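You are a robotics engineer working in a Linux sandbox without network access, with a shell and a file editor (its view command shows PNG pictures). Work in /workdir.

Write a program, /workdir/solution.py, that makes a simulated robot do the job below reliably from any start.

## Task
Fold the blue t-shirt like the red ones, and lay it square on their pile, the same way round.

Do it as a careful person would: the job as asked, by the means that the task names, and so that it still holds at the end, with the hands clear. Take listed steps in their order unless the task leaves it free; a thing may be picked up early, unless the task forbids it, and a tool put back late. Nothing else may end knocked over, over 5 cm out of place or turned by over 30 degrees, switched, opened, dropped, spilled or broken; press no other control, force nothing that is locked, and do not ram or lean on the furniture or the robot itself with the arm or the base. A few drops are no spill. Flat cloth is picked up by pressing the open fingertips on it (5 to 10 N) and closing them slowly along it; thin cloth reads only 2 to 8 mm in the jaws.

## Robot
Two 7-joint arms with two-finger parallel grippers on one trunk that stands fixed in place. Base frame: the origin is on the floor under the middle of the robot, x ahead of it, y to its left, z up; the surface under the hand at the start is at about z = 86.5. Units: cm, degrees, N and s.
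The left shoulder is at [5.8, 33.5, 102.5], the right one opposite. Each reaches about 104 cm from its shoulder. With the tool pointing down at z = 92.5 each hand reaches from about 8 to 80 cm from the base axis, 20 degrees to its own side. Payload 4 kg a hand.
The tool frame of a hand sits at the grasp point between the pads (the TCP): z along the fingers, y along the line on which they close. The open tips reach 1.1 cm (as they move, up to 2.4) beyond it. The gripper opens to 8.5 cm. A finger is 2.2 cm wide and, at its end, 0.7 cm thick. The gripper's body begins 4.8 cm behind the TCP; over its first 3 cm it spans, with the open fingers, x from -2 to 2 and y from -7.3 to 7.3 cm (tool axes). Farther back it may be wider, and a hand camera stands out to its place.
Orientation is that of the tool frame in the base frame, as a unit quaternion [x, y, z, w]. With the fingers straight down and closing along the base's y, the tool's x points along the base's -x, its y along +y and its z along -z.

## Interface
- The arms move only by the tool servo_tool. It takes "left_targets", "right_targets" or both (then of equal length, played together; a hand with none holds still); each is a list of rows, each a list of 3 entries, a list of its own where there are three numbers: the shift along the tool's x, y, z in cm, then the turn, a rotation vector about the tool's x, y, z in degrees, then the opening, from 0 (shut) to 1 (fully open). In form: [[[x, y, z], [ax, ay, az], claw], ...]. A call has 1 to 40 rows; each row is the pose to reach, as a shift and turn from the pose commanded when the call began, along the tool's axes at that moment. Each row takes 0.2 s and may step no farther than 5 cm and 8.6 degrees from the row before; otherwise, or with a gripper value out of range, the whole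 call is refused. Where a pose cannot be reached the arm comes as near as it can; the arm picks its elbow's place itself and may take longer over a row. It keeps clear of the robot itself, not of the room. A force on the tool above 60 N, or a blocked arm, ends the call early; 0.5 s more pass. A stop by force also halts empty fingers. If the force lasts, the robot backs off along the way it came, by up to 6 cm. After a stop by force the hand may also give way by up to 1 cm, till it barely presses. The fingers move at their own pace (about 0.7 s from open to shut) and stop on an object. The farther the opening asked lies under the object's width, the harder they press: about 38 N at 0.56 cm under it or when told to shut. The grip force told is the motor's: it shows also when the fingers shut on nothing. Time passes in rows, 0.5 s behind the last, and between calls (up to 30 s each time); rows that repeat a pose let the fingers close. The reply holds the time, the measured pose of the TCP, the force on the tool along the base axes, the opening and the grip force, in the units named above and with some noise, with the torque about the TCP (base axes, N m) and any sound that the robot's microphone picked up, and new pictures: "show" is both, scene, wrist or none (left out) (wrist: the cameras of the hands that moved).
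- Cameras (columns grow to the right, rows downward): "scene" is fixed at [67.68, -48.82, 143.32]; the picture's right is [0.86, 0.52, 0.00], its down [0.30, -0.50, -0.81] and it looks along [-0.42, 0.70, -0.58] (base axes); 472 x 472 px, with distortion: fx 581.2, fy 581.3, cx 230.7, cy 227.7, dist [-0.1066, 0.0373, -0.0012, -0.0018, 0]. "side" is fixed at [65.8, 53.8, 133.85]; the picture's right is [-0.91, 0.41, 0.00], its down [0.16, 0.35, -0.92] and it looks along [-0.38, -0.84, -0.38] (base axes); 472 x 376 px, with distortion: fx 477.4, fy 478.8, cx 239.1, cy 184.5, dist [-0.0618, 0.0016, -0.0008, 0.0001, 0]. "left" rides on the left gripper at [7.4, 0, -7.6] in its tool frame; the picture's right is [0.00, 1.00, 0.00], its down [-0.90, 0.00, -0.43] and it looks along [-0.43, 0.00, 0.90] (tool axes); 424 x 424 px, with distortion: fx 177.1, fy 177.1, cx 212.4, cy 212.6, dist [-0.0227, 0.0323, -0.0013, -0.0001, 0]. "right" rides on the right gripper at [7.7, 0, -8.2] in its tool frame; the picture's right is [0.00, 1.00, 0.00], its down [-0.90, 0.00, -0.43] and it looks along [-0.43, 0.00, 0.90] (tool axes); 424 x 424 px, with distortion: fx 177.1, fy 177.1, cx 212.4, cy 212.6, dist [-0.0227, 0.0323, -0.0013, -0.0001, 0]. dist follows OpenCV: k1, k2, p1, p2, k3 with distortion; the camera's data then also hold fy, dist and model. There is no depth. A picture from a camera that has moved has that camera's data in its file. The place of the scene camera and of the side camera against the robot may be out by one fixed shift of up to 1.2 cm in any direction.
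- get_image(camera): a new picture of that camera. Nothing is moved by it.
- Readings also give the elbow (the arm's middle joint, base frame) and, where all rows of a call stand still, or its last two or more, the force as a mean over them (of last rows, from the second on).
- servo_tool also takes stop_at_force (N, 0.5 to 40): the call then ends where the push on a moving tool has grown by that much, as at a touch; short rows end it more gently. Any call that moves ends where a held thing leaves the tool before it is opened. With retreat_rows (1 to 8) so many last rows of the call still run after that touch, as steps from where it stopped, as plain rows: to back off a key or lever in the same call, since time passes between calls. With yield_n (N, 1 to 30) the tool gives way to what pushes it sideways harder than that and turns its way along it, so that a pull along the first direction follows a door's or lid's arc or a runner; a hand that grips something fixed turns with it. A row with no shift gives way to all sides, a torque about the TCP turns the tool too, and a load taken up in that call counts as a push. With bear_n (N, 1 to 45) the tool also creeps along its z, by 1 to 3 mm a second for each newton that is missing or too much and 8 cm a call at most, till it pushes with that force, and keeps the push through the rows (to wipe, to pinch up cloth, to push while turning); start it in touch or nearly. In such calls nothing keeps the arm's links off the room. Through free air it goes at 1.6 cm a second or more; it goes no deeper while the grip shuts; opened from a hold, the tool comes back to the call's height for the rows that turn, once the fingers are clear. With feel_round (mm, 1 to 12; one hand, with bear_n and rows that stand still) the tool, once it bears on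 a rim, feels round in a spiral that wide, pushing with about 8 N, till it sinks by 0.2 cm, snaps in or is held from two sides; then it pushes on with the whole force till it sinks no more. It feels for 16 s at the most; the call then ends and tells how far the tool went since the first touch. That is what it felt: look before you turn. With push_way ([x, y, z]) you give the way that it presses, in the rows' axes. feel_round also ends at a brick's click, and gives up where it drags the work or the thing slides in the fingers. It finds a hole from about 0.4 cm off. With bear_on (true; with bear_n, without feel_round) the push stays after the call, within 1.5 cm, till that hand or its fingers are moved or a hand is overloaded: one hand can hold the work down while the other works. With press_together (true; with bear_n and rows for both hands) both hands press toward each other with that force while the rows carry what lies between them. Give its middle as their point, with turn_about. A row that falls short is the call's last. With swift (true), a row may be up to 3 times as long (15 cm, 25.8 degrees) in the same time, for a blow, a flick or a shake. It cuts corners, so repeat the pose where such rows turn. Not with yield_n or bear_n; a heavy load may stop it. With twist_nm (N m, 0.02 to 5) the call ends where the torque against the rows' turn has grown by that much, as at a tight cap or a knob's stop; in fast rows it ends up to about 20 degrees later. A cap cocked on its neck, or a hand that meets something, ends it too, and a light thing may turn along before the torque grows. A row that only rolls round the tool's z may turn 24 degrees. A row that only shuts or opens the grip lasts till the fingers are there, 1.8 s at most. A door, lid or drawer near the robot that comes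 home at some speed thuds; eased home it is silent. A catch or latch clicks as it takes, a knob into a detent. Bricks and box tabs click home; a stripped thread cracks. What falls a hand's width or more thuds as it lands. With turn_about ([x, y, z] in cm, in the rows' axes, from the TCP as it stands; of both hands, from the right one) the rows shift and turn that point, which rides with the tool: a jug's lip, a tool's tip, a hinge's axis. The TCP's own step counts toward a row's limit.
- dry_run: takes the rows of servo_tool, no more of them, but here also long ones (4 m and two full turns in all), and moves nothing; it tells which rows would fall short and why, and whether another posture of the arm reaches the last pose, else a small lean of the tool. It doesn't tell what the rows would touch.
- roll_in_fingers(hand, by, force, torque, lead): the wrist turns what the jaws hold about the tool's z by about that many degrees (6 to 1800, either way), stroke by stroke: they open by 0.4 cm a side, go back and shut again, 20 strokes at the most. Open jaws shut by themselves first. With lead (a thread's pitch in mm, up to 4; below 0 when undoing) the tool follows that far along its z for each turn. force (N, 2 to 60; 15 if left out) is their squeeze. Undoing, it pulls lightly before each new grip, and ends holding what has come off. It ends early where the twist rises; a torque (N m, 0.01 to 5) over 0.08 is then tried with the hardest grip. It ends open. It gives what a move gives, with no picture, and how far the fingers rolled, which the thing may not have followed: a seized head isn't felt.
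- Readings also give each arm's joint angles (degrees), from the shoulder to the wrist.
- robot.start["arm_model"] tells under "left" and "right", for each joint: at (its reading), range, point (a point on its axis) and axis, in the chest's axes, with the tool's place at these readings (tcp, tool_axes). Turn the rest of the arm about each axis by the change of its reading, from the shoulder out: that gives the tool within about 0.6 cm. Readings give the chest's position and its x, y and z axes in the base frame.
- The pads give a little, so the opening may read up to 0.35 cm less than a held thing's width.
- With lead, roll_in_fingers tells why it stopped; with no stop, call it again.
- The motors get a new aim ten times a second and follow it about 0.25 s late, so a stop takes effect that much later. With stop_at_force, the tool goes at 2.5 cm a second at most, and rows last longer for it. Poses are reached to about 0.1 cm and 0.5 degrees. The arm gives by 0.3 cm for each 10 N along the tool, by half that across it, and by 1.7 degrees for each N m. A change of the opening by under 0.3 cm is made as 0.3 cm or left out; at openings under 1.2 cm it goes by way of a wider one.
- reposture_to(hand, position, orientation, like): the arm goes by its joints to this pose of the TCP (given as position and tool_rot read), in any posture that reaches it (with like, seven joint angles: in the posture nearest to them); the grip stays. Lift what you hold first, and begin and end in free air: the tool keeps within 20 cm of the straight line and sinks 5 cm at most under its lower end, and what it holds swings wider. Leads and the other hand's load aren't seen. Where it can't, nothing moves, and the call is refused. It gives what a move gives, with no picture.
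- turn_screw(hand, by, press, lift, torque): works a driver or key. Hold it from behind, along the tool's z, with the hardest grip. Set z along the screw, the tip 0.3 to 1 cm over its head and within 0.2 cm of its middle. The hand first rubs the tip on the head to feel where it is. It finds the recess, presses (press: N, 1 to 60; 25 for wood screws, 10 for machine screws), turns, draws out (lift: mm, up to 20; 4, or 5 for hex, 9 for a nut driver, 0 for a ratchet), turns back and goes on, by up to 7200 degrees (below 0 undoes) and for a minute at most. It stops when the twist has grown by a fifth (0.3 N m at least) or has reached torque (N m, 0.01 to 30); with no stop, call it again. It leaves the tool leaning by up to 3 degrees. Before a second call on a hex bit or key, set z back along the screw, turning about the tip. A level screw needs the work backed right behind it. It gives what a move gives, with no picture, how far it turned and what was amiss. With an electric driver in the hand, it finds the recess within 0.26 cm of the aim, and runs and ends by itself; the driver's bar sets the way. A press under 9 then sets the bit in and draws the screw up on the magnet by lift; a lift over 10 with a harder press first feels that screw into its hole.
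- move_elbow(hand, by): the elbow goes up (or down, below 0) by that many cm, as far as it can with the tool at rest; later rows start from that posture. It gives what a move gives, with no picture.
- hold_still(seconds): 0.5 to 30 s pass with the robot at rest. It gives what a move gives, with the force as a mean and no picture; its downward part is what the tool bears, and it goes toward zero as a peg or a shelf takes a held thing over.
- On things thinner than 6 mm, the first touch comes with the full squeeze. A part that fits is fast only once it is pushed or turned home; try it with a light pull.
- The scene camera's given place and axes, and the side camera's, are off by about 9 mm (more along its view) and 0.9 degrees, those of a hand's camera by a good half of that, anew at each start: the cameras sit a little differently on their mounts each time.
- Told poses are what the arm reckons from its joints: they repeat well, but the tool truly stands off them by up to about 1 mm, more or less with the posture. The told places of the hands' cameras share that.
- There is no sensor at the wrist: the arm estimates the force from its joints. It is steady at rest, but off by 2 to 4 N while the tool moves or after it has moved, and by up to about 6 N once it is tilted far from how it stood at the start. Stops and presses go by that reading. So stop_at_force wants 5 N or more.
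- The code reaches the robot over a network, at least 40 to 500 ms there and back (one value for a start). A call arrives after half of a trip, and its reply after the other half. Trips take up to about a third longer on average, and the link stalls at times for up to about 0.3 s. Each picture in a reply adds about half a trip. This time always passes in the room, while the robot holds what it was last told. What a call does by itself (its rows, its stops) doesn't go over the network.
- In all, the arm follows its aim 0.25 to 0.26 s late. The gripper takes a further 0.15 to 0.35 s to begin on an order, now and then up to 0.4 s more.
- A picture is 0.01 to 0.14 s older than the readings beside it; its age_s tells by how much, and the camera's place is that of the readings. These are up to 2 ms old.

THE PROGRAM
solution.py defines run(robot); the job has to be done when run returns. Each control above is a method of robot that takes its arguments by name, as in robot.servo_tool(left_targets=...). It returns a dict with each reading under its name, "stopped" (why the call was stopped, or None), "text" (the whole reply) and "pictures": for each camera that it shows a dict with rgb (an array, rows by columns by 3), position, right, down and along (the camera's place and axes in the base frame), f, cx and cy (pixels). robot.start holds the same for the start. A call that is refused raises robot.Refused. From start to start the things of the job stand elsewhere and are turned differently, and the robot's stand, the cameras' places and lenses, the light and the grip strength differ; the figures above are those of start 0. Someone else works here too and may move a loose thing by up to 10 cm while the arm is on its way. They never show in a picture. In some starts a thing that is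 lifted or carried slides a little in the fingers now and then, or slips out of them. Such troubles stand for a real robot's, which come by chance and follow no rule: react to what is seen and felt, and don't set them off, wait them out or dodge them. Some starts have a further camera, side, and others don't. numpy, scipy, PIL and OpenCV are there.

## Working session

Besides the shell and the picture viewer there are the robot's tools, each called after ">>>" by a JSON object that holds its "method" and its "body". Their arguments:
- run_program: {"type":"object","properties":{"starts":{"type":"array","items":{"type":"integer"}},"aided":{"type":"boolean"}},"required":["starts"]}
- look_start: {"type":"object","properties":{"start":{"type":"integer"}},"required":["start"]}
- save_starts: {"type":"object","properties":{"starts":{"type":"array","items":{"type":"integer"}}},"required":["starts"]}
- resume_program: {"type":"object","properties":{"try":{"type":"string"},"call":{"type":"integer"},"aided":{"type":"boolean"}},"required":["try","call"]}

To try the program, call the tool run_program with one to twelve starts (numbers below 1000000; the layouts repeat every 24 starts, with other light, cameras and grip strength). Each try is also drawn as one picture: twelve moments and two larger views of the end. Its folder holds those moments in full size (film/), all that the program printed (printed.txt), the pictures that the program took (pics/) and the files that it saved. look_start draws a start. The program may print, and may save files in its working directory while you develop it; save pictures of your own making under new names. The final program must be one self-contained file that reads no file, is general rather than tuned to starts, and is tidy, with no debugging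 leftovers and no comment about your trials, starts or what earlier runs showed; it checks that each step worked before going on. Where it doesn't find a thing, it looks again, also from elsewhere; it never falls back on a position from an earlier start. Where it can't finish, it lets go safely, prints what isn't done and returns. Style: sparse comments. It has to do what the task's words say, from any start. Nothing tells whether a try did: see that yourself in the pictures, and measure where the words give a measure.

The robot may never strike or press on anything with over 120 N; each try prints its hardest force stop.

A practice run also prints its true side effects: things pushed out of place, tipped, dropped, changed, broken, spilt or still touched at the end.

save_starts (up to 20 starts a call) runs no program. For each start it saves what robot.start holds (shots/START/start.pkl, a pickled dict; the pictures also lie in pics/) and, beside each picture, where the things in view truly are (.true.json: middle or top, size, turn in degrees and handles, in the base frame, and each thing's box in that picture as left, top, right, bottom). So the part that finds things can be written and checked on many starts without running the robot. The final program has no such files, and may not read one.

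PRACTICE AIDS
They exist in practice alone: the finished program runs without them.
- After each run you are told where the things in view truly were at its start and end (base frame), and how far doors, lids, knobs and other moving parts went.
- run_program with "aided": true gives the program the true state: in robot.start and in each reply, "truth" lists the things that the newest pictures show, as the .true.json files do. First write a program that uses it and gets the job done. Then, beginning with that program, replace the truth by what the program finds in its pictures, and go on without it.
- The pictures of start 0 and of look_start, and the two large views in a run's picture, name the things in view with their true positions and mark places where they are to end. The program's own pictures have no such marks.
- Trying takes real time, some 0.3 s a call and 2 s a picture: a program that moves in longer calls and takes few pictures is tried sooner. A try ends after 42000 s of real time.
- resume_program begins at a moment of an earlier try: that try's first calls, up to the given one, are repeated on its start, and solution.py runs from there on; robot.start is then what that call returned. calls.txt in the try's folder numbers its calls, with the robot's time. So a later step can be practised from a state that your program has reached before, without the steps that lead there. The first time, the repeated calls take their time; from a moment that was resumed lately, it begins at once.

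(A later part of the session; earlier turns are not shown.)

View /workdir/tmp/m0.png

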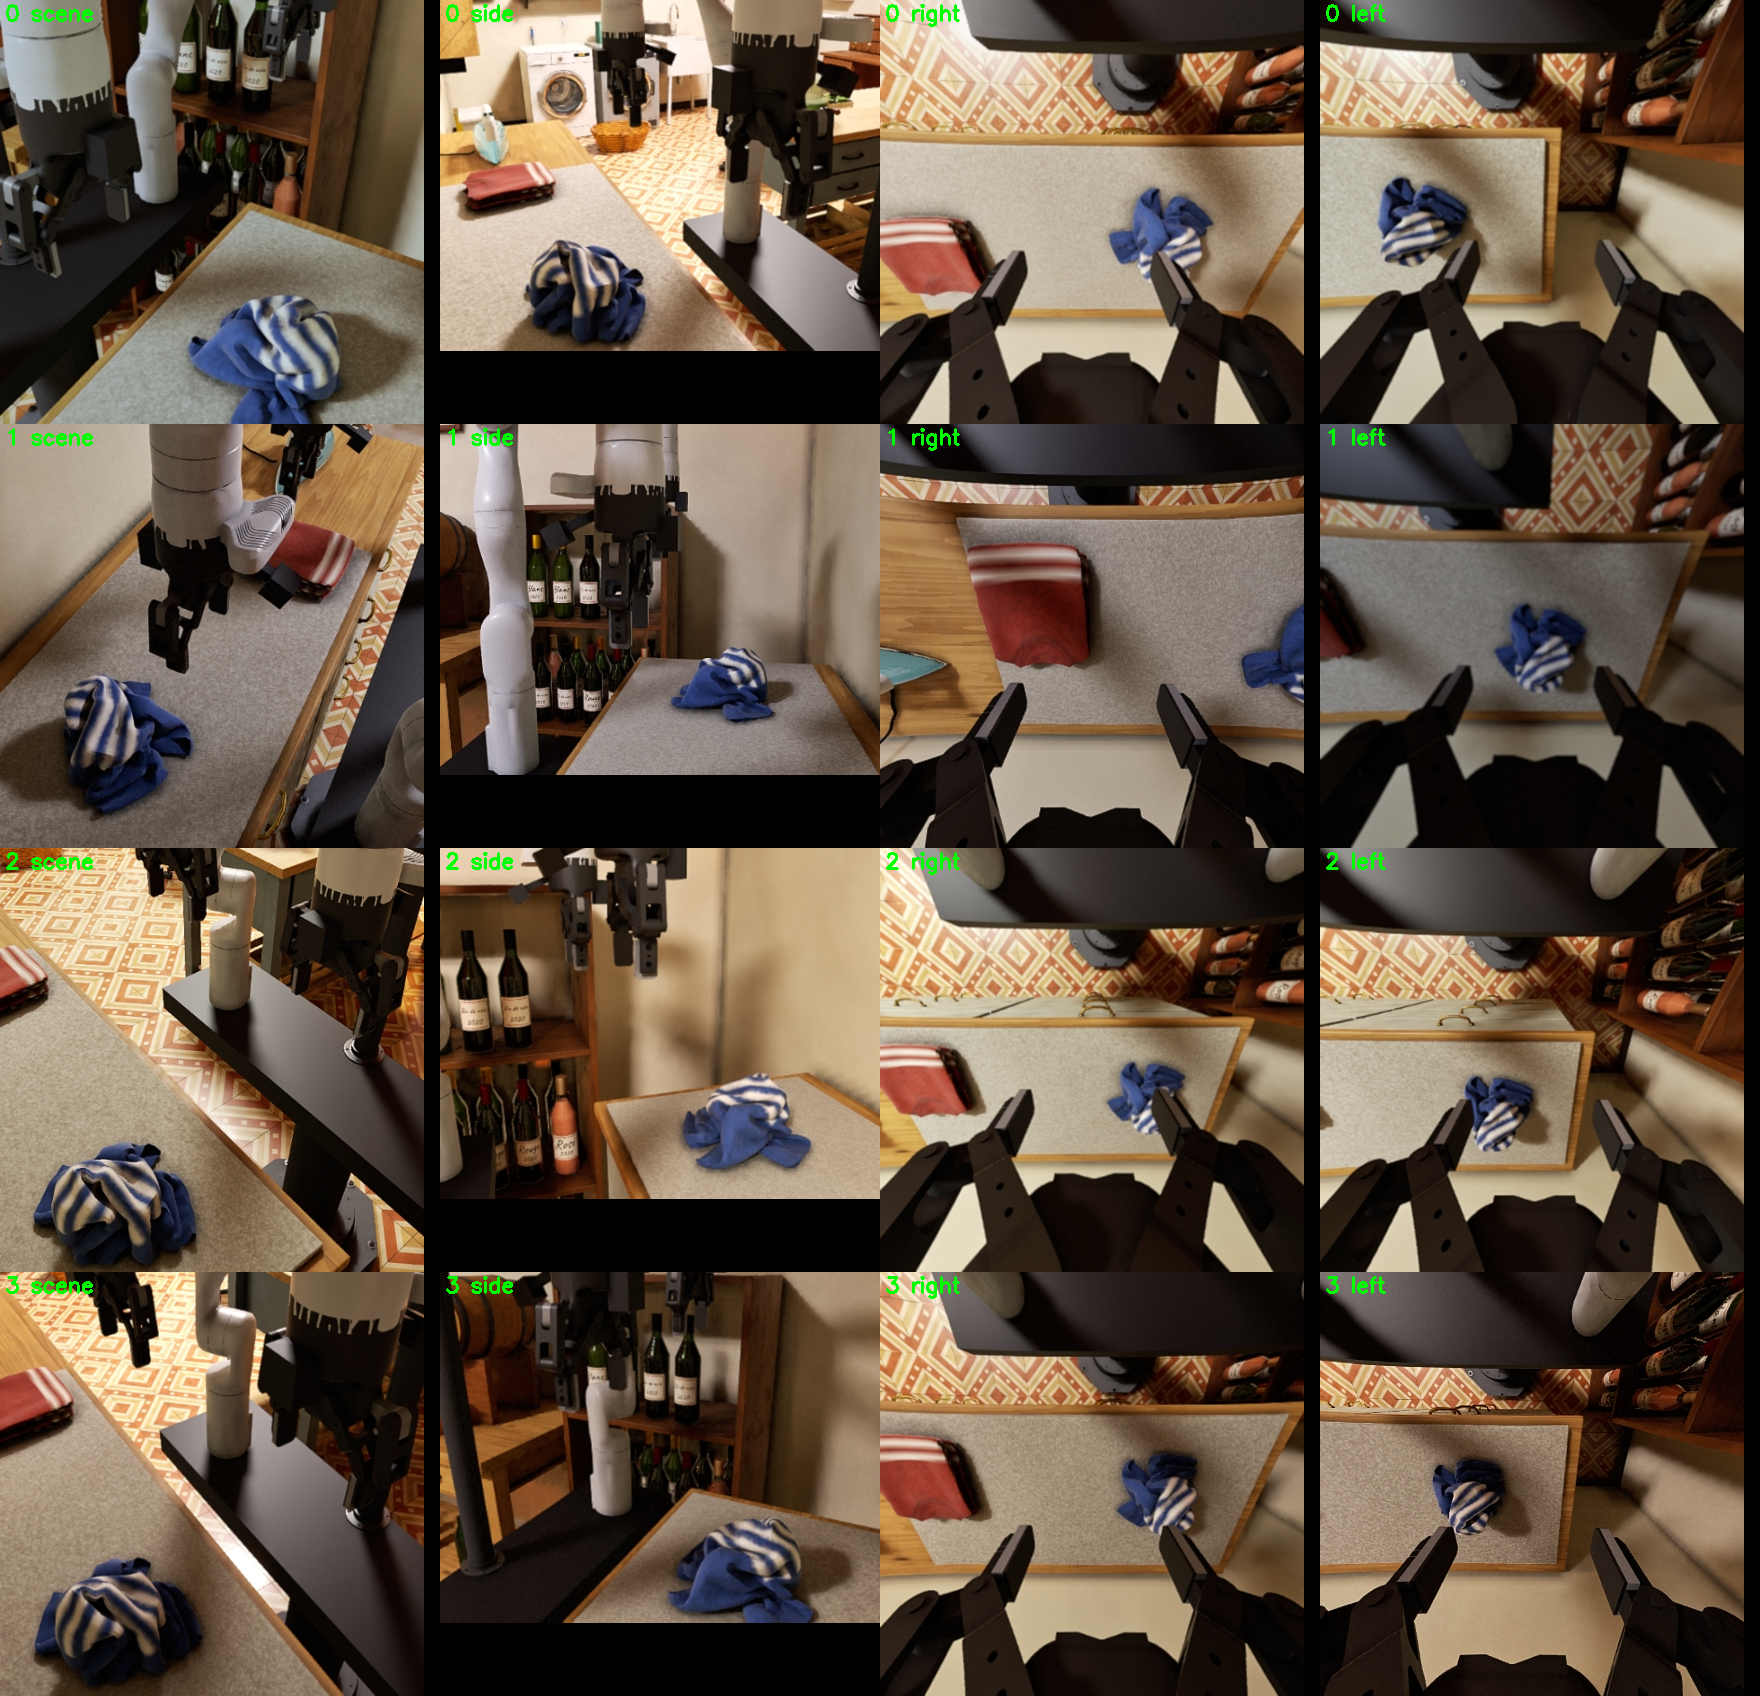

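View /workdir/tmp/m1.png

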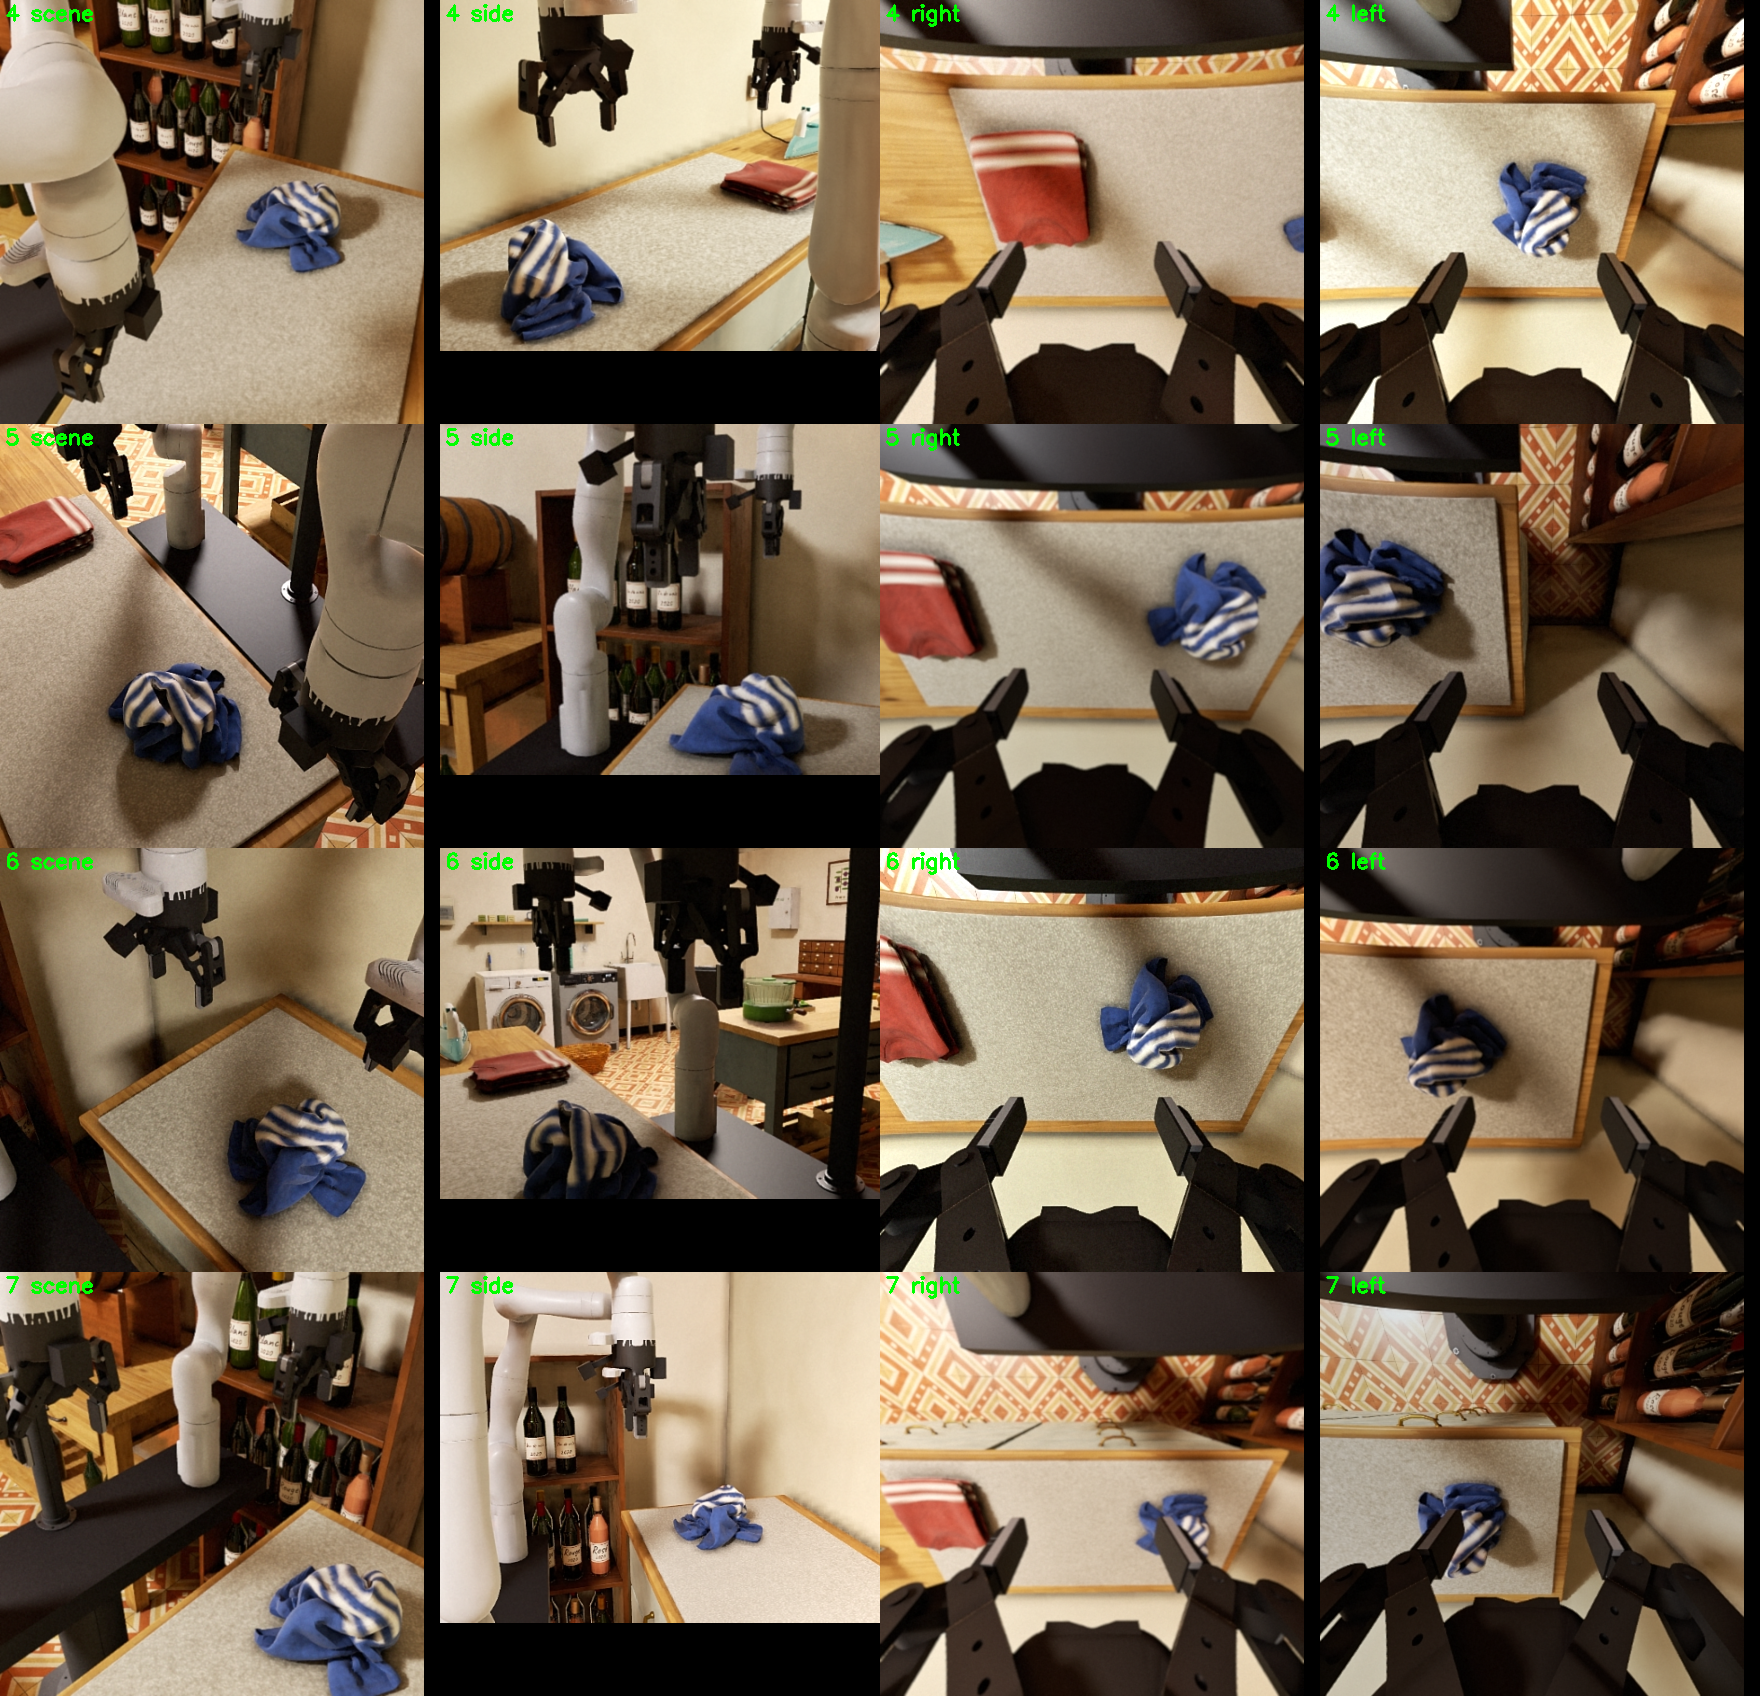

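>>> {"method": "look_start", "body": {"start": 1}}

```text
t: 0.0
left_position: [34.41, 42.0, 116.87]
left_tool_rot: [0.001, 1.0, 0.0, -0.001]
left_wrist_force: [0.0, 0.0, 0.0]
left_torque: [0.0, 0.0, 0.0]
left_opening: 8.52
left_grip_force: 0.1
left_joint angles: [-17.9, -1.9, -0.1, 85.9, 0.0, 96.1, -162.1]
left_elbow: [4.5, 33.11, 144.51]
right_position: [37.6, 1.07, 111.09]
right_tool_rot: [0.0, 1.0, 0.0, 0.0]
right_wrist_force: [0.0, 0.0, 0.0]
right_torque: [0.0, 0.0, 0.0]
right_opening: 8.52
right_grip_force: 0.1
right_joint angles: [47.0, 20.9, 0.0, 68.6, 0.0, 90.5, 133.0]
right_elbow: [16.59, -22.4, 141.82]
chest position: [-0.0, -0.02, 102.47]
chest axes: [[1.0, 0.0004, 0.0], [-0.0004, 1.0, 0.0], [0.0, 0.0, 1.0]]
pictures: runs/003_start1/pics/000_scene.png, runs/003_start1/pics/000_right.png, runs/003_start1/pics/000_left.png, runs/003_start1/pics/000_side.png
```

```bash
cd /workdir; python3 - <<'E'
import pickle, numpy as np, cv2
for s in range(24):
    d=pickle.load(open(f'shots/{s}/start.pkl','rb'))
    p=d['pictures']['right']; q=d['pictures']['left']
    print(s, p['dist'], np.round(p['position']-d['right_position'],2), np.round(q['position']-d['left_position'],2), p['along'], d['left_tool_rot'], d['left_joint angles'], d['right_joint angles'])
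E
which gcc g++ cc clang; python3 --version; python3 -c "import numba" ; python3 -c "import matplotlib"; python3 -c "import mujoco"; python3 -c "import torch"; lscpu | head -30
```

```text
0 [-0.0227  0.0323 -0.0013 -0.0001  0.    ] [-7.69  0.01  8.14] [-7.42 -0.02  7.64] [ 4.301e-01  8.000e-04 -9.029e-01] [-0.001, 1.0, 0.0, 0.0] [-22.8, 14.6, -57.2, 74.5, 12.4, 97.3, 148.0] [-35.3, 15.3, -69.0, 82.6, 14.3, 91.8, 147.4]
1 [-0.0227  0.0323 -0.0013 -0.0001  0.    ] [-7.7  -0.02  8.17] [-7.67  0.01  8.23] [ 0.4299  0.0014 -0.9029] [0.001, 1.0, 0.0, -0.001] [-17.9, -1.9, -0.1, 85.9, 0.0, 96.1, -162.1] [47.0, 20.9, 0.0, 68.6, 0.0, 90.5, 133.0]
2 [-0.0227  0.0323 -0.0013 -0.0001  0.    ] [-7.7  -0.05  8.14] [-7.65 -0.03  8.25] [ 0.429   0.0012 -0.9033] [-0.001, 1.0, 0.0, -0.001] [14.0, 2.5, -17.7, 80.4, 0.8, 97.3, 148.4] [34.0, 11.3, -5.4, 65.0, 1.1, 103.7, 141.2]
3 [-0.0227  0.0323 -0.0013 -0.0001  0.    ] [-7.68 -0.03  8.14] [-7.67  0.01  8.22] [ 4.309e-01  6.000e-04 -9.024e-01] [0.0, 1.0, 0.0, 0.0] [31.5, -0.5, 3.9, 74.2, 0.0, 106.3, 152.4] [30.2, 6.1, -4.2, 73.0, 0.5, 100.9, 145.6]
4 [-0.0227  0.0323 -0.0013 -0.0001  0.    ] [-7.7  -0.03  8.13] [-7.68  0.02  8.21] [ 4.305e-01  7.000e-04 -9.026e-01] [0.0, 1.0, 0.0, 0.0] [-0.2, 5.5, 34.6, 81.3, -3.1, 94.1, -145.5] [47.9, 21.7, 0.4, 67.3, -0.2, 90.9, 132.4]
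5 [-0.0227  0.0323 -0.0013 -0.0001  0.    ] [-7.74  0.    8.12] [-7.67 -0.02  8.21] [ 4.319e-01 -2.000e-04 -9.020e-01] [0.0, 1.0, 0.0, 0.0] [2.7, 9.6, 34.7, 79.5, -5.5, 92.6, -148.6] [44.1, 17.6, -0.2, 65.6, 0.1, 96.7, 135.8]
6 [-0.0227  0.0323 -0.0013 -0.0001  0.    ] [-7.68  0.01  8.16] [-7.7   0.01  8.25] [ 4.287e-01 -7.000e-04 -9.035e-01] [0.0, 1.0, 0.0, 0.0] [23.9, 7.9, -14.1, 78.2, 1.9, 94.1, 142.4] [-13.6, 14.1, -46.7, 73.7, 10.3, 96.5, 148.9]
7 [-0.0227  0.0323 -0.0013 -0.0001  0.    ] [-7.71 -0.01  8.16] [-7.66  0.04  8.22] [ 4.303e-01 -7.000e-04 -9.026e-01] [0.0, 1.0, 0.0, -0.001] [-15.5, 10.5, -41.3, 85.8, 6.8, 86.4, 154.2] [31.2, 2.7, -0.1, 78.0, 0.0, 99.3, 148.7]
8 [-0.0227  0.0323 -0.0013 -0.0001  0.    ] [-7.68  0.01  8.16] [-7.69 -0.02  8.21] [ 4.292e-01  7.000e-04 -9.032e-01] [0.0, 1.0, 0.0, 0.0] [51.9, -2.4, 23.4, 78.7, 0.9, 103.4, 151.8] [6.2, 19.4, -32.7, 74.1, 10.3, 89.4, 142.5]
9 [-0.0227  0.0323 -0.0013 -0.0001  0.    ] [-7.7   0.    8.16] [-7.67  0.02  8.22] [ 0.4298  0.001  -0.9029] [0.0, 1.0, 0.0, 0.0] [31.7, 8.7, -5.7, 75.0, 0.9, 96.4, 142.7] [-1.1, 16.3, -36.6, 72.8, 9.6, 93.9, 146.4]
10 [-0.0227  0.0323 -0.0013 -0.0001  0.    ] [-7.7   0.01  8.19] [-7.71 -0.02  8.22] [ 4.301e-01  6.000e-04 -9.028e-01] [-0.001, 1.0, 0.0, -0.001] [-8.6, -0.2, 6.5, 79.0, 0.0, 101.3, -165.0] [52.6, 27.1, 1.6, 54.6, -0.8, 98.4, 128.8]
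11 [-0.0227  0.0323 -0.0013 -0.0001  0.    ] [-7.68  0.    8.17] [-7.7   0.01  8.19] [ 0.4312  0.001  -0.9022] [0.0, 1.0, 0.0, 0.0] [-40.2, -4.7, -11.2, 81.1, -0.9, 103.5, -151.2] [53.9, 26.6, 5.8, 51.7, -2.6, 101.7, 130.7]
12 [-0.0227  0.0323 -0.0013 -0.0001  0.    ] [-7.67  0.    8.18] [-7.68 -0.03  8.23] [ 4.287e-01 -1.000e-04 -9.034e-01] [-0.001, 1.0, 0.0, 0.0] [-42.5, 25.2, -90.7, 82.0, 25.5, 97.6, 135.2] [34.0, 4.1, 1.5, 79.7, -0.1, 96.3, 147.5]
13 [-0.0227  0.0323 -0.0013 -0.0001  0.    ] [-7.7  -0.01  7.99] [-7.69  0.01  8.21] [ 4.323e-01  6.000e-04 -9.017e-01] [-0.001, 1.0, -0.001, 0.001] [31.5, 2.4, 0.8, 76.2, 0.0, 101.2, 149.2] [-41.0, 16.6, -74.9, 87.5, 16.1, 88.0, 146.2]
14 [-0.0227  0.0323 -0.0013 -0.0001  0.    ] [-7.67 -0.02  8.17] [-7.67 -0.01  8.2 ] [ 4.293e-01  7.000e-04 -9.032e-01] [-0.001, 1.0, 0.0, 0.0] [-54.5, -5.0, -25.9, 91.0, -2.2, 93.5, -151.4] [42.5, 34.2, 0.3, 40.8, -0.2, 105.0, 137.8]
15 [-0.0227  0.0323 -0.0013 -0.0001  0.    ] [-7.69 -0.03  8.17] [-7.65  0.    8.2 ] [ 0.4323  0.001  -0.9018] [0.0, 1.0, 0.0, 0.0] [75.5, -16.3, 52.1, 79.3, 13.7, 110.4, 160.3] [44.2, 17.9, -0.4, 72.9, 0.1, 89.2, 135.4]
16 [-0.0227  0.0323 -0.0013 -0.0001  0.    ] [-7.72 -0.04  8.13] [-7.68 -0.02  8.22] [ 4.300e-01  7.000e-04 -9.029e-01] [0.0, 1.0, 0.001, 0.0] [-41.7, -5.5, -11.5, 84.9, -1.1, 100.5, -149.9] [52.1, 24.6, 3.6, 63.1, -1.5, 92.4, 131.1]
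17 [-0.0227  0.0323 -0.0013 -0.0001  0.    ] [-7.69 -0.01  8.16] [-7.65  0.03  8.24] [ 0.4307  0.0018 -0.9025] [0.002, 1.0, -0.003, -0.001] [-85.4, -13.3, -61.9, 77.9, -12.7, 108.3, -159.5] [43.0, 34.7, 0.5, 40.2, -0.3, 105.0, 137.4]
18 [-0.0227  0.0323 -0.0013 -0.0001  0.    ] [-7.7  -0.01  8.16] [-7.67  0.03  8.2 ] [ 4.298e-01 -6.000e-04 -9.030e-01] [0.0, 1.0, 0.0, 0.0] [35.3, 6.5, 0.5, 79.9, -0.1, 93.6, 145.2] [-11.0, 16.8, -47.2, 80.2, 12.2, 88.2, 144.7]
19 [-0.0227  0.0323 -0.0013 -0.0001  0.    ] [-7.71  0.02  8.16] [-7.69  0.01  8.18] [ 0.4317 -0.002  -0.902 ] [0.0, 1.0, 0.0, 0.0] [31.1, 7.7, -5.5, 80.3, 0.8, 92.0, 143.5] [-17.8, 16.6, -53.8, 81.9, 13.4, 88.1, 144.8]
20 [-0.0227  0.0323 -0.0013 -0.0001  0.    ] [-7.72 -0.01  8.14] [-7.66  0.02  8.26] [ 4.296e-01 -5.000e-04 -9.031e-01] [0.0, 1.0, 0.0, 0.0] [33.0, 9.1, -4.4, 71.6, 0.7, 99.3, 142.8] [-40.4, 20.6, -82.8, 79.1, 20.6, 97.8, 141.0]
21 [-0.0227  0.0323 -0.0013 -0.0001  0.    ] [-7.67 -0.05  8.16] [-7.65  0.01  8.24] [ 0.4283  0.0039 -0.9036] [0.0, 1.0, 0.0, 0.0] [7.4, 9.7, -16.1, 77.2, 2.7, 93.4, 156.9] [-8.5, 16.2, -43.4, 80.2, 11.0, 88.0, 146.1]
22 [-0.0227  0.0323 -0.0013 -0.0001  0.    ] [-7.71 -0.02  8.16] [-7.69  0.04  8.21] [ 4.304e-01  9.000e-04 -9.026e-01] [0.0, 1.0, 0.0, 0.0] [-9.3, 7.6, 27.7, 79.8, -3.5, 93.4, -143.5] [51.0, 22.7, 4.2, 65.9, -1.7, 91.4, 132.8]
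23 [-0.0227  0.0323 -0.0013 -0.0001  0.    ] [-7.65 -0.01  8.16] [-7.7   0.03  8.2 ] [ 4.284e-01 -8.000e-04 -9.035e-01] [0.0, 1.0, 0.0, 0.001] [116.7, -29.8, 80.5, 82.6, 30.0, 101.1, 148.8] [42.2, 17.9, 0.6, 50.6, -0.2, 111.6, 138.4]
Python 3.13.15which: no gcc in (/usr/local/sbin:/usr/local/bin:/usr/sbin:/usr/bin:/sbin:/bin)
which: no g++ in (/usr/local/sbin:/usr/local/bin:/usr/sbin:/usr/bin:/sbin:/bin)
which: no cc in (/usr/local/sbin:/usr/local/bin:/usr/sbin:/usr/bin:/sbin:/bin)
which: no clang in (/usr/local/sbin:/usr/local/bin:/usr/sbin:/usr/bin:/sbin:/bin)
Traceback (most recent call last):
  File "<string>", line 1, in <module>
    import numba
ModuleNotFoundError: No module named 'numba'
Traceback (most recent call last):
  File "<string>", line 1, in <module>
    import matplotlib
ModuleNotFoundError: No module named 'matplotlib'
Traceback (most recent call last):
  File "<string>", line 1, in <module>
    import torch
ModuleNotFoundError: No module named 'torch'
bash: lscpu: command not found
```

View /workdir/runs/003_start1/pics/000_right.png

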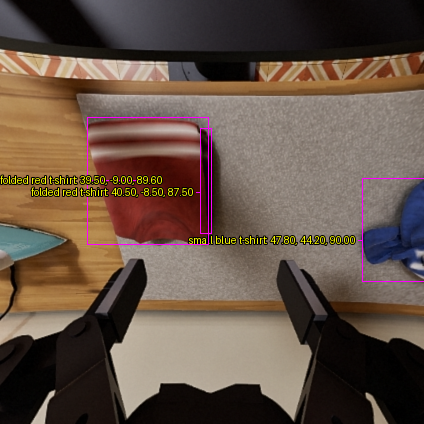

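```bash
mkdir -p /workdir/dev && cd /workdir/dev && cat > base0.py <<'E'
import time
import numpy as np
import cv2
from scipy.spatial.transform import Rotation as Rot

HANDS = ("left", "right")
DOWN = np.diag([-1.0, 1.0, -1.0])


def rz(a):
    return Rot.from_euler("z", a, degrees=True).as_matrix()


def ry(a):
    return Rot.from_euler("y", a, degrees=True).as_matrix()


def rx(a):
    return Rot.from_euler("x", a, degrees=True).as_matrix()


def tool(yaw=0.0, pitch=0.0, roll=0.0):
    return rz(yaw) @ ry(-pitch) @ rx(roll) @ DOWN


class Bot:
    def __init__(self, robot):
        self.robot = robot
        self.s = dict(robot.start)
        self.claw = {h: 1.0 if self.s[h + "_opening"] > 7.9 else (0.0 if self.s[h + "_grip_force"] > 10 else self.s[h + "_opening"] / 8.5) for h in HANDS}
        self.t0 = time.time()

    def pos(self, h):
        return np.array(self.s[h + "_position"], float)

    def rot(self, h):
        return Rot.from_quat(self.s[h + "_tool_rot"]).as_matrix()

    def take(self, r):
        self.s.update(r)
        return r

    def send(self, poses, show="none", **kw):
        n = len(next(iter(poses.values())))
        r = None
        for i in range(0, n, 40):
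            args = {}
            for h, seq in poses.items():
                p0, R0 = self.pos(h), self.rot(h)
                args[h + "_targets"] = [[(R0.T @ (p - p0)).tolist(), Rot.from_matrix(R0.T @ R).as_rotvec(degrees=True).tolist(), float(c)] for p, R, c in seq[i:i + 40]]
                self.claw[h] = seq[i:i + 40][-1][2]
            r = self.take(self.robot.servo_tool(**args, show=show if i + 40 >= n else "none", **kw))
            if r["stopped"]:
                print("stopped:", r["stopped"])
                break
        return r

    def path(self, ways, step=4.0, turn=7.5, **kw):
        """ways: {hand: [(p, R, claw), ...]}, None keeps a value."""
        cur = {h: (self.pos(h), self.rot(h), self.claw[h]) for h in ways}
        out = {h: [] for h in ways}
        for k in range(len(next(iter(ways.values())))):
            nxt, n = {}, 1
            for h in ways:
                nxt[h] = tuple(c if w is None else w for c, w in zip(cur[h], ways[h][k]))
                d = np.linalg.norm(np.asarray(nxt[h][0]) - cur[h][0])
                a = np.degrees(Rot.from_matrix(cur[h][1].T @ nxt[h][1]).magnitude())
                n = max(n, int(np.ceil(d / step)), int(np.ceil(a / turn)))
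            for h in ways:
                (p0, R0, c0), (p1, R1, c1) = cur[h], nxt[h]
                p1 = np.asarray(p1, float)
                v = Rot.from_matrix(R0.T @ R1).as_rotvec()
                for i in range(1, n + 1):
                    u = i / n
                    out[h].append((p0 + u * (p1 - p0), R0 @ Rot.from_rotvec(u * v).as_matrix(), c1))
                cur[h] = (p1, R1, c1)
        return self.send(out, **kw)

    def go(self, h, p=None, R=None, c=None, **kw):
        return self.path({h: [(p, R, c)]}, **kw)

    def image(self, cam):
        return self.take(self.robot.get_image(camera=cam))["pictures"][cam]

    def say(self, tag):
        s = self.s
        print(tag, "t", s["t"], "real %.0f" % (time.time() - self.t0), *[f"| {h[0]} {s[h + '_position']} F{s[h + '_wrist_force']} o{s[h + '_opening']} g{s[h + '_grip_force']}" for h in HANDS], flush=True)
        for th in s.get("truth", []) or []:
            if isinstance(th, dict) and "blue" in th.get("name", ""):
                print("    ", {k: v for k, v in th.items() if k not in ("name", "box")})
E
cat > e1.py <<'E'

def run(robot):
    b = Bot(robot)
    print(robot.start["truth"])
    T = robot.start["truth"]
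    c = np.array([t for t in T if "blue" in t["name"]][0]["centre"])
    P = np.array([t for t in T if "red" in t["name"]][0]["centre"])
    r = b.path({"right": [(P + [4, 0, 17], tool(), 1)], "left": [(c + [4, 0, 20], tool(), 1)]}, show="wrist")
    print(r["text"])
    b.say("above")
    b.path({"right": [(P + [12, 0, 6], tool(), 1)], "left": [(c + [5, 0, 13], tool(), 1)]}, show="wrist")
    b.say("close")
    b.path({"right": [(P + [12, 16, 3], tool(0, 0, -50), 1)], "left": [(c + [3, 0, 13], tool(), 1)]}, show="wrist")
    b.say("side")
    b.path({"right": [(np.array([42, c[1] - 50, 115]), tool(), 1)], "left": [(c + [3, 0, 3], tool(), 1)]}, show="wrist")
    b.say("down")
    b.go("left", c=0)
    b.say("shut")
    b.go("left", np.array([42, c[1] - 10, 135]), tool(0, 30), show="both")
    b.say("lifted")
    b.go("right", np.array([42, c[1] - 50, 115]), tool(0, 0, 50), show="wrist")
    b.say("look")
E
cat base0.py e1.py > ../solution.py
```

```text
(no output)
```

>>> {"method": "run_program", "body": {"starts": [1], "aided": true}}

```text
start 1: the program ran to its end; ended at 20 s after 7 calls; force stops 0; side effects: child tee is still touched; picture: runs/004_start1/film.png
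truly, at the start (base frame, cm): small blue t-shirt middle [47.8, 44.2, 90.0], its own corners (two of the hem, then the upper outer ends) [[52.4, 44.3, 86.8], [48.4, 45.3, 86.6], [43.9, 51.8, 86.6], [48.8, 33.7, 86.6]], the middle of its top edge [42.3, 43.2, 87.1], 21% lying open; folded red t-shirt middle [39.5, -9.0, 89.6], turned -89.0 degrees; folded red t-shirt middle [40.5, -8.5, 87.5], turned -91.0 degrees
truly, at the end (base frame, cm): small blue t-shirt middle [41.9, 34.9, 124.8], its own corners (two of the hem, then the upper outer ends) [[43.8, 36.4, 123.6], [40.6, 36.2, 115.0], [38.4, 40.0, 109.3], [51.4, 33.8, 116.9]], the middle of its top edge [38.6, 31.4, 115.5], 13% lying open; folded red t-shirt middle [39.5, -9.0, 89.6], turned -89.0 degrees; folded red t-shirt middle [40.5, -8.5, 87.5], turned -91.0 degrees
truly, parts that move: top left linen drawer slides from 0 (shut) to 328 (open) mm: 0 at the start, 0 to 0 on the way, 0 at the end; top right linen drawer slides from 0 (shut) to 328 (open) mm: 0 at the start, 0 to 0 on the way, 0 at the end; upper left linen drawer slides from 0 (shut) to 328 (open) mm: 0 at the start, 0 to 0 on the way, 0 at the end
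8] F[0.2, 0.3, -1.2] o8.52 g0.1 | r [51.63, -9.01, 95.67] F[1.6, 0.3, -1.5] o8.52 g0.1
     {'centre': [47.8, 44.2, 90.0], 'corners': [[37.2, 39.9, 86.6], [50.9, 33.1, 86.7], [56.6, 45.9, 86.7], [43.1, 54.8, 87.6]], 'top_z': 98.3, 'own_corners': [[52.4, 44.3, 86.8], [48.4, 45.3, 86.6], [43.9, 51.8, 86.6], [48.8, 33.7, 86.6]], 'lies_open': 0.21, 'neck': [42.3, 43.2, 87.1]}
side t 6.3 real 21 | l [51.01, 44.18, 102.98] F[0.6, 0.1, -1.7] o8.52 g0.0 | r [51.46, 2.76, 93.36] F[-1.0, -0.5, 1.1] o8.52 g0.2
     {'centre': [47.8, 44.2, 90.0], 'corners': [[37.2, 39.9, 86.6], [50.9, 33.1, 86.7], [56.6, 45.9, 86.7], [43.1, 54.8, 87.6]], 'top_z': 98.3, 'own_corners': [[52.4, 44.3, 86.8], [48.4, 45.3, 86.6], [43.9, 51.8, 86.6], [48.8, 33.7, 86.6]], 'lies_open': 0.21, 'neck': [42.3, 43.2, 87.1]}
down t 9.0 real 46 | l [50.85, 44.15, 93.01] F[0.2, 0.9, -1.9] o8.52 g0.5 | r [41.9, -5.86, 114.94] F[2.2, -0.2, -0.4] o8.52 g0.0
     {'centre': [47.8, 44.1, 89.6], 'corners': [[37.2, 39.9, 86.6], [50.9, 33.1, 86.7], [56.6, 45.8, 86.7], [43.1, 54.8, 87.6]], 'top_z': 95.9, 'own_corners': [[52.4, 44.3, 86.8], [48.4, 45.3, 86.6], [43.9, 51.8, 86.6], [48.8, 33.7, 86.6]], 'lies_open': 0.21, 'neck': [42.3, 43.2, 87.1]}
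shut t 12.6 real 147 | l [50.81, 44.17, 93.09] F[-0.3, 0.4, -1.7] o0.8 g39.8 | r [41.93, -5.89, 114.98] F[1.4, -0.5, -0.1] o8.52 g0.1
     {'centre': [47.8, 44.4, 89.4], 'corners': [[37.4, 39.4, 86.6], [50.9, 33.1, 86.7], [56.6, 45.8, 86.7], [43.1, 54.8, 87.6]], 'top_z': 96.1, 'own_corners': [[52.4, 44.3, 86.7], [48.4, 45.4, 86.6], [43.9, 51.8, 86.6], [48.8, 33.7, 86.6]], 'lies_open': 0.21, 'neck': [42.4, 43.1, 87.0]}
lifted t 15.7 real 296 | l [41.92, 34.32, 135.05] F[1.4, -1.7, -2.7] o0.8 g39.3 | r [41.94, -5.88, 114.99] F[0.4, -0.5, -0.3] o8.52 g0.2
     {'centre': [41.7, 34.7, 124.8], 'corners': [[36.3, 39.4, 110.5], [35.3, 27.6, 115.4], [51.1, 30.4, 125.7], [45.1, 41.7, 123.5]], 'top_z': 137.3, 'own_corners': [[43.6, 36.2, 123.6], [40.2, 35.6, 115.0], [37.7, 39.2, 109.2], [51.0, 33.3, 116.8]], 'lies_open': 0.13, 'neck': [38.4, 30.9, 115.7]}
look t 19.2 real 404 | l [41.97, 34.28, 135.0] F[1.3, -1.4, -2.1] o0.8 g39.5 | r [42.05, -5.8, 115.01] F[2.1, 0.3, -2.2] o8.52 g0.1
     {'centre': [41.9, 34.9, 124.8], 'corners': [[37.0, 40.5, 111.4], [35.6, 28.1, 115.1], [51.2, 30.3, 125.7], [45.4, 41.9, 123.7]], 'top_z': 137.3, 'own_corners': [[43.8, 36.4, 123.6], [40.6, 36.3, 115.0], [38.3, 40.0, 109.3], [51.3, 33.9, 116.9]], 'lies_open': 0.13, 'neck': [38.6, 31.3, 115.5]}
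```

```bash
cd /workdir; ls runs/004_start1 runs/004_start1/pics runs/004_start1/film; cat runs/004_start1/calls.txt | cut -c1-200; head -c 3500 runs/004_start1/printed.txt
```

```text
runs/004_start1:
calls.txt
film
film.png
pics
printed.txt
solution.py

runs/004_start1/film:
00_0s.png
01_0s.png
02_6s.png
03_6s.png
04_6s.png
05_13s.png
06_13s.png
07_16s.png
08_16s.png
09_16s.png
10_20s.png
11_20s.png

runs/004_start1/pics:
000_left.json
000_left.png
000_right.json
000_right.png
000_scene.json
000_scene.png
000_side.json
000_side.png
001_left.json
001_left.png
001_right.json
001_right.png
002_left.json
002_left.png
002_right.json
002_right.png
003_left.json
003_left.png
003_right.json
003_right.png
005_left.json
005_left.png
005_right.json
005_right.png
008_left.json
008_left.png
008_scene.json
008_scene.png
009_right.json
009_right.png
1 1.8 s servo_tool
2 3.9 s servo_tool
3 6.3 s servo_tool
4 9.0 s servo_tool
5 12.6 s servo_tool
6 15.7 s servo_tool
7 19.2 s servo_tool
[{'name': 'small blue t-shirt', 'centre': [47.8, 44.2, 90.0], 'corners': [[37.2, 39.9, 86.6], [50.9, 33.1, 86.7], [56.6, 45.9, 86.7], [43.1, 54.8, 87.6]], 'top_z': 98.3, 'own_corners': [[52.4, 44.3, 86.8], [48.4, 45.3, 86.6], [43.9, 51.8, 86.6], [48.8, 33.7, 86.6]], 'lies_open': 0.21, 'neck': [42.3, 43.2, 87.1]}, {'name': 'folded red t-shirt', 'centre': [39.5, -9.0, 89.6], 'size': [18.9, 22.9, 2.1], 'yaw': -89.0, 'tilt': 0, 'foot_top_z': [88.6, 90.7]}, {'name': 'folded red t-shirt', 'centre': [40.5, -8.5, 87.5], 'size': [18.9, 22.9, 2.1], 'yaw': -91.0, 'tilt': 0, 'foot_top_z': [86.3, 88.7]}]
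t: 1.8
left_position: [51.88, 44.14, 110.0]
left_tool_rot: [0.001, 1.0, -0.001, -0.003]
left_wrist_force: [-0.6, 0.2, -0.9]
left_torque: [-0.34, -0.2, 0.12]
left_opening: 8.52
left_grip_force: 0.0
left_joint angles: [-13.7, 22.2, 0.1, 68.6, 0.0, 89.4, -166.1]
left_elbow: [21.41, 37.29, 141.4]
right_position: [43.43, -9.08, 106.57]
right_tool_rot: [0.0, 1.0, 0.001, -0.001]
right_wrist_force: [0.5, -0.2, 0.2]
right_torque: [-0.04, 0.12, 0.0]
right_opening: 8.52
right_grip_force: 0.0
right_joint angles: [33.5, 18.5, 1.8, 80.5, -0.7, 81.1, 148.3]
right_elbow: [17.39, -26.1, 142.41]
left joints allow a turn about the tool's z of: [360.0, -10.0]
right joints allow a turn about the tool's z of: [360.0, -30.0]
chest position: [-0.01, -0.02, 102.47]
chest axes: [[1.0, 0.0, 0.0001], [0.0, 1.0, 0.0], [-0.0001, 0.0, 1.0]]
above t 1.8 real 6 | l [51.88, 44.14, 110.0] F[-0.6, 0.2, -0.9] o8.52 g0.0 | r [43.43, -9.08, 106.57] F[0.5, -0.2, 0.2] o8.52 g0.0
     {'centre': [47.8, 44.2, 90.0], 'corners': [[37.2, 39.9, 86.6], [50.9, 33.1, 86.7], [56.6, 45.9, 86.7], [43.1, 54.8, 87.6]], 'top_z': 98.3, 'own_corners': [[52.4, 44.3, 86.8], [48.4, 45.3, 86.6], [43.9, 51.8, 86.6], [48.8, 33.7, 86.6]], 'lies_open': 0.21, 'neck': [42.3, 43.2, 87.1]}
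close t 3.9 real 13 | l [52.78, 44.29, 102.98] F[0.2, 0.3, -1.2] o8.52 g0.1 | r [51.63, -9.01, 95.67] F[1.6, 0.3, -1.5] o8.52 g0.1
     {'centre': [47.8, 44.2, 90.0], 'corners': [[37.2, 39.9, 86.6], [50.9, 33.1, 86.7], [56.6, 45.9, 86.7], [43.1, 54.8, 87.6]], 'top_z': 98.3, 'own_corners': [[52.4, 44.3, 86.8], [48.4, 45.3, 86.6], [43.9, 51.8, 86.6], [48.8, 33.7, 86.6]], 'lies_open': 0.21, 'neck': [42.3, 43.2, 87.1]}
side t 6.3 real 21 | l [51.01, 44.18, 102.98] F[0.6, 0.1, -1.7] o8.52 g0.0 | r [51.46, 2.76, 93.36] F[-1.0, -0.5, 1.1] o8.52 g0.2
     {'centre': [47.8, 44.2, 90.0], 'corners': [[37.2, 39.9, 86.6], [50.9, 33.1, 86.7], [56.6, 45.9, 86.7], [43.1, 54.8, 87.6]], 'top_z': 98.3, 'own_corners': [[52.4, 44.3, 86.8], [48.4, 45.3, 86.6], [43.9, 51.8, 86.6], [48.8, 33.7, 86.6]], 'lies_open': 0.21, 'neck': [42.3, 43.2, 87.1]}
down t 9.0 real 46 | l [50.85, 44.15, 93.01] F[0.2, 0.9, -1.9] o8.52 g0.5 | r [41.9, -5.86, 114.94] F[2.2, -0.2, -0.4] o8.52 g0.0
     {'centre': [47.8, 44.1, 89.6], 'corners': [[37.2, 39.9, 86.6], [50.9, 33.1, 86.7], [56.6, 45.8, 86.7], [43.1, 54.8, 87.6]], 'top_z': 95.9, 'own_corners': [[52.4, 44.3, 86.8], [48.4, 45.3, 86.6], [43.9, 51.8, 86.6], [48.8, 33.7, 86.6]], 'lies_open': 0.21, 'neck': [42.3, 43.2, 87.1]}
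shut t 12.6 real 147 | l [50.81, 44.17, 93.09] F[-0.3, 0.4, -1.7] o0.8 g39.8 | r [41.93, -5.89, 114.98] F[1.4, -0.5, -0.1] o8.52 g0.1
     {'centre': [47.8, 44.4, 89.4], 'corners': [[37.4, 39.4, 86.6], [50.9, 33.1, 86.7], [56.6, 45.8, 86.7], [43.1, 54.8, 87.6]], 'top_z': 96.1, 'own_corners': [[52.4, 44.3, 86.7], [48.4, 45.4, 86.6], [43.9, 51.8, 86.6], [48.8, 33.7, 86.6]], 'lies_open': 0.21, 'neck': [42
```

View /workdir/runs/004_start1/film.png

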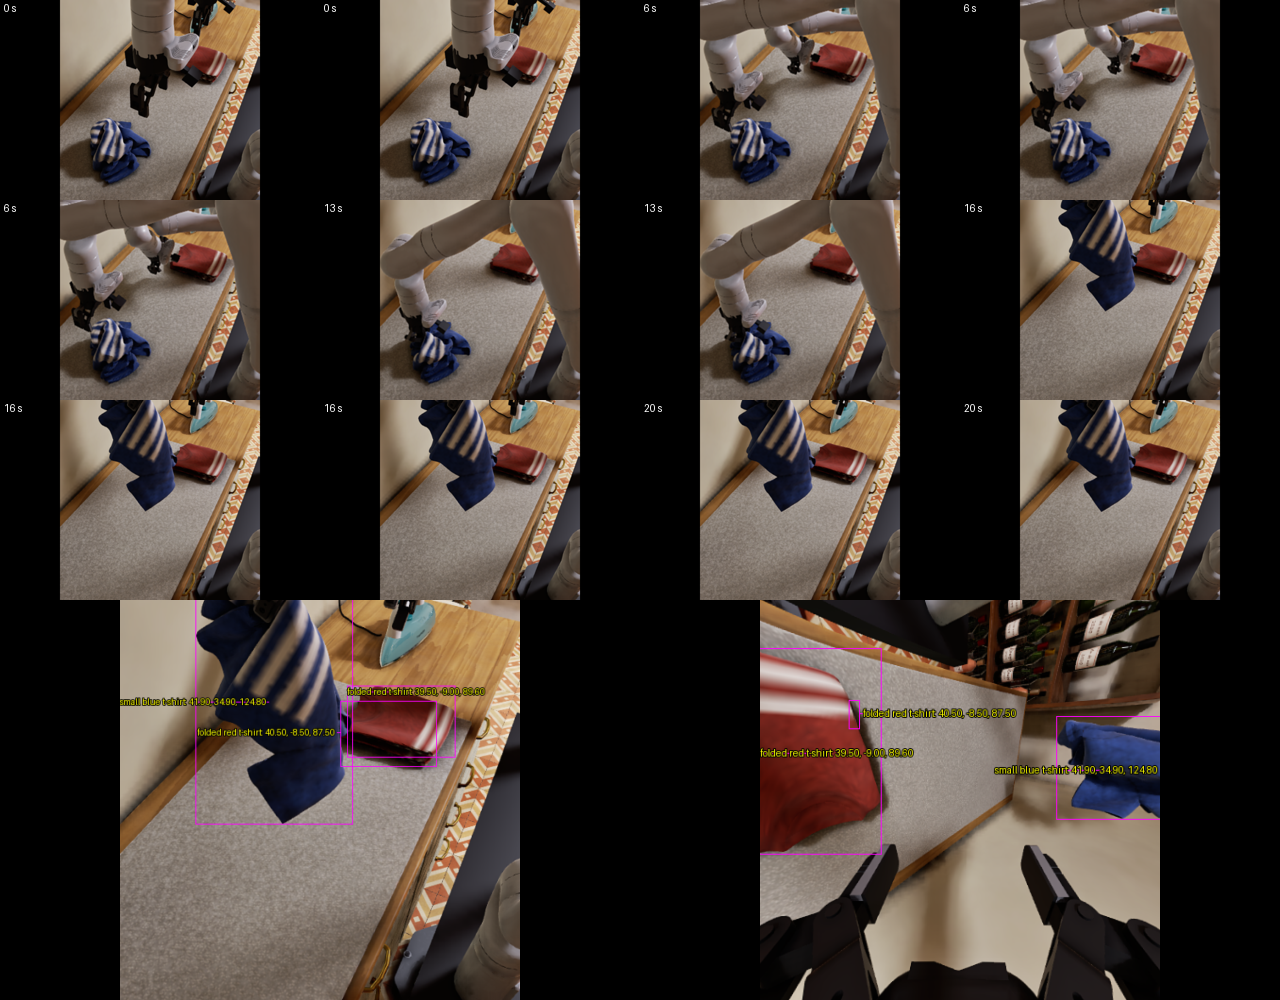

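```bash
cd /workdir; cat > dev/mont.py <<'E'
import sys, cv2, numpy as np, os
# usage: mont.py out cols size files...
out, cols, size = sys.argv[1], int(sys.argv[2]), int(sys.argv[3])
ims=[]
for f in sys.argv[4:]:
    a=cv2.imread(f); k=size/max(a.shape[:2]); a=cv2.resize(a,None,fx=k,fy=k,interpolation=cv2.INTER_AREA if k<1 else cv2.INTER_CUBIC)
    im=np.zeros((size,size,3),np.uint8); im[:a.shape[0],:a.shape[1]]=a[:size,:size]
    cv2.putText(im,os.path.basename(f)[:-4],(4,14),0,0.45,(0,255,0),1)
    ims.append(im)
while len(ims)%cols: ims.append(np.zeros_like(ims[0]))
cv2.imwrite(out,np.vstack([np.hstack(ims[i:i+cols]) for i in range(0,len(ims),cols)]))
E
p=runs/004_start1/pics; python3 dev/mont.py tmp/a.png 3 520 $p/001_right.png $p/002_right.png $p/003_right.png $p/001_left.png $p/002_left.png $p/008_left.png
```

```text
(no output)
```

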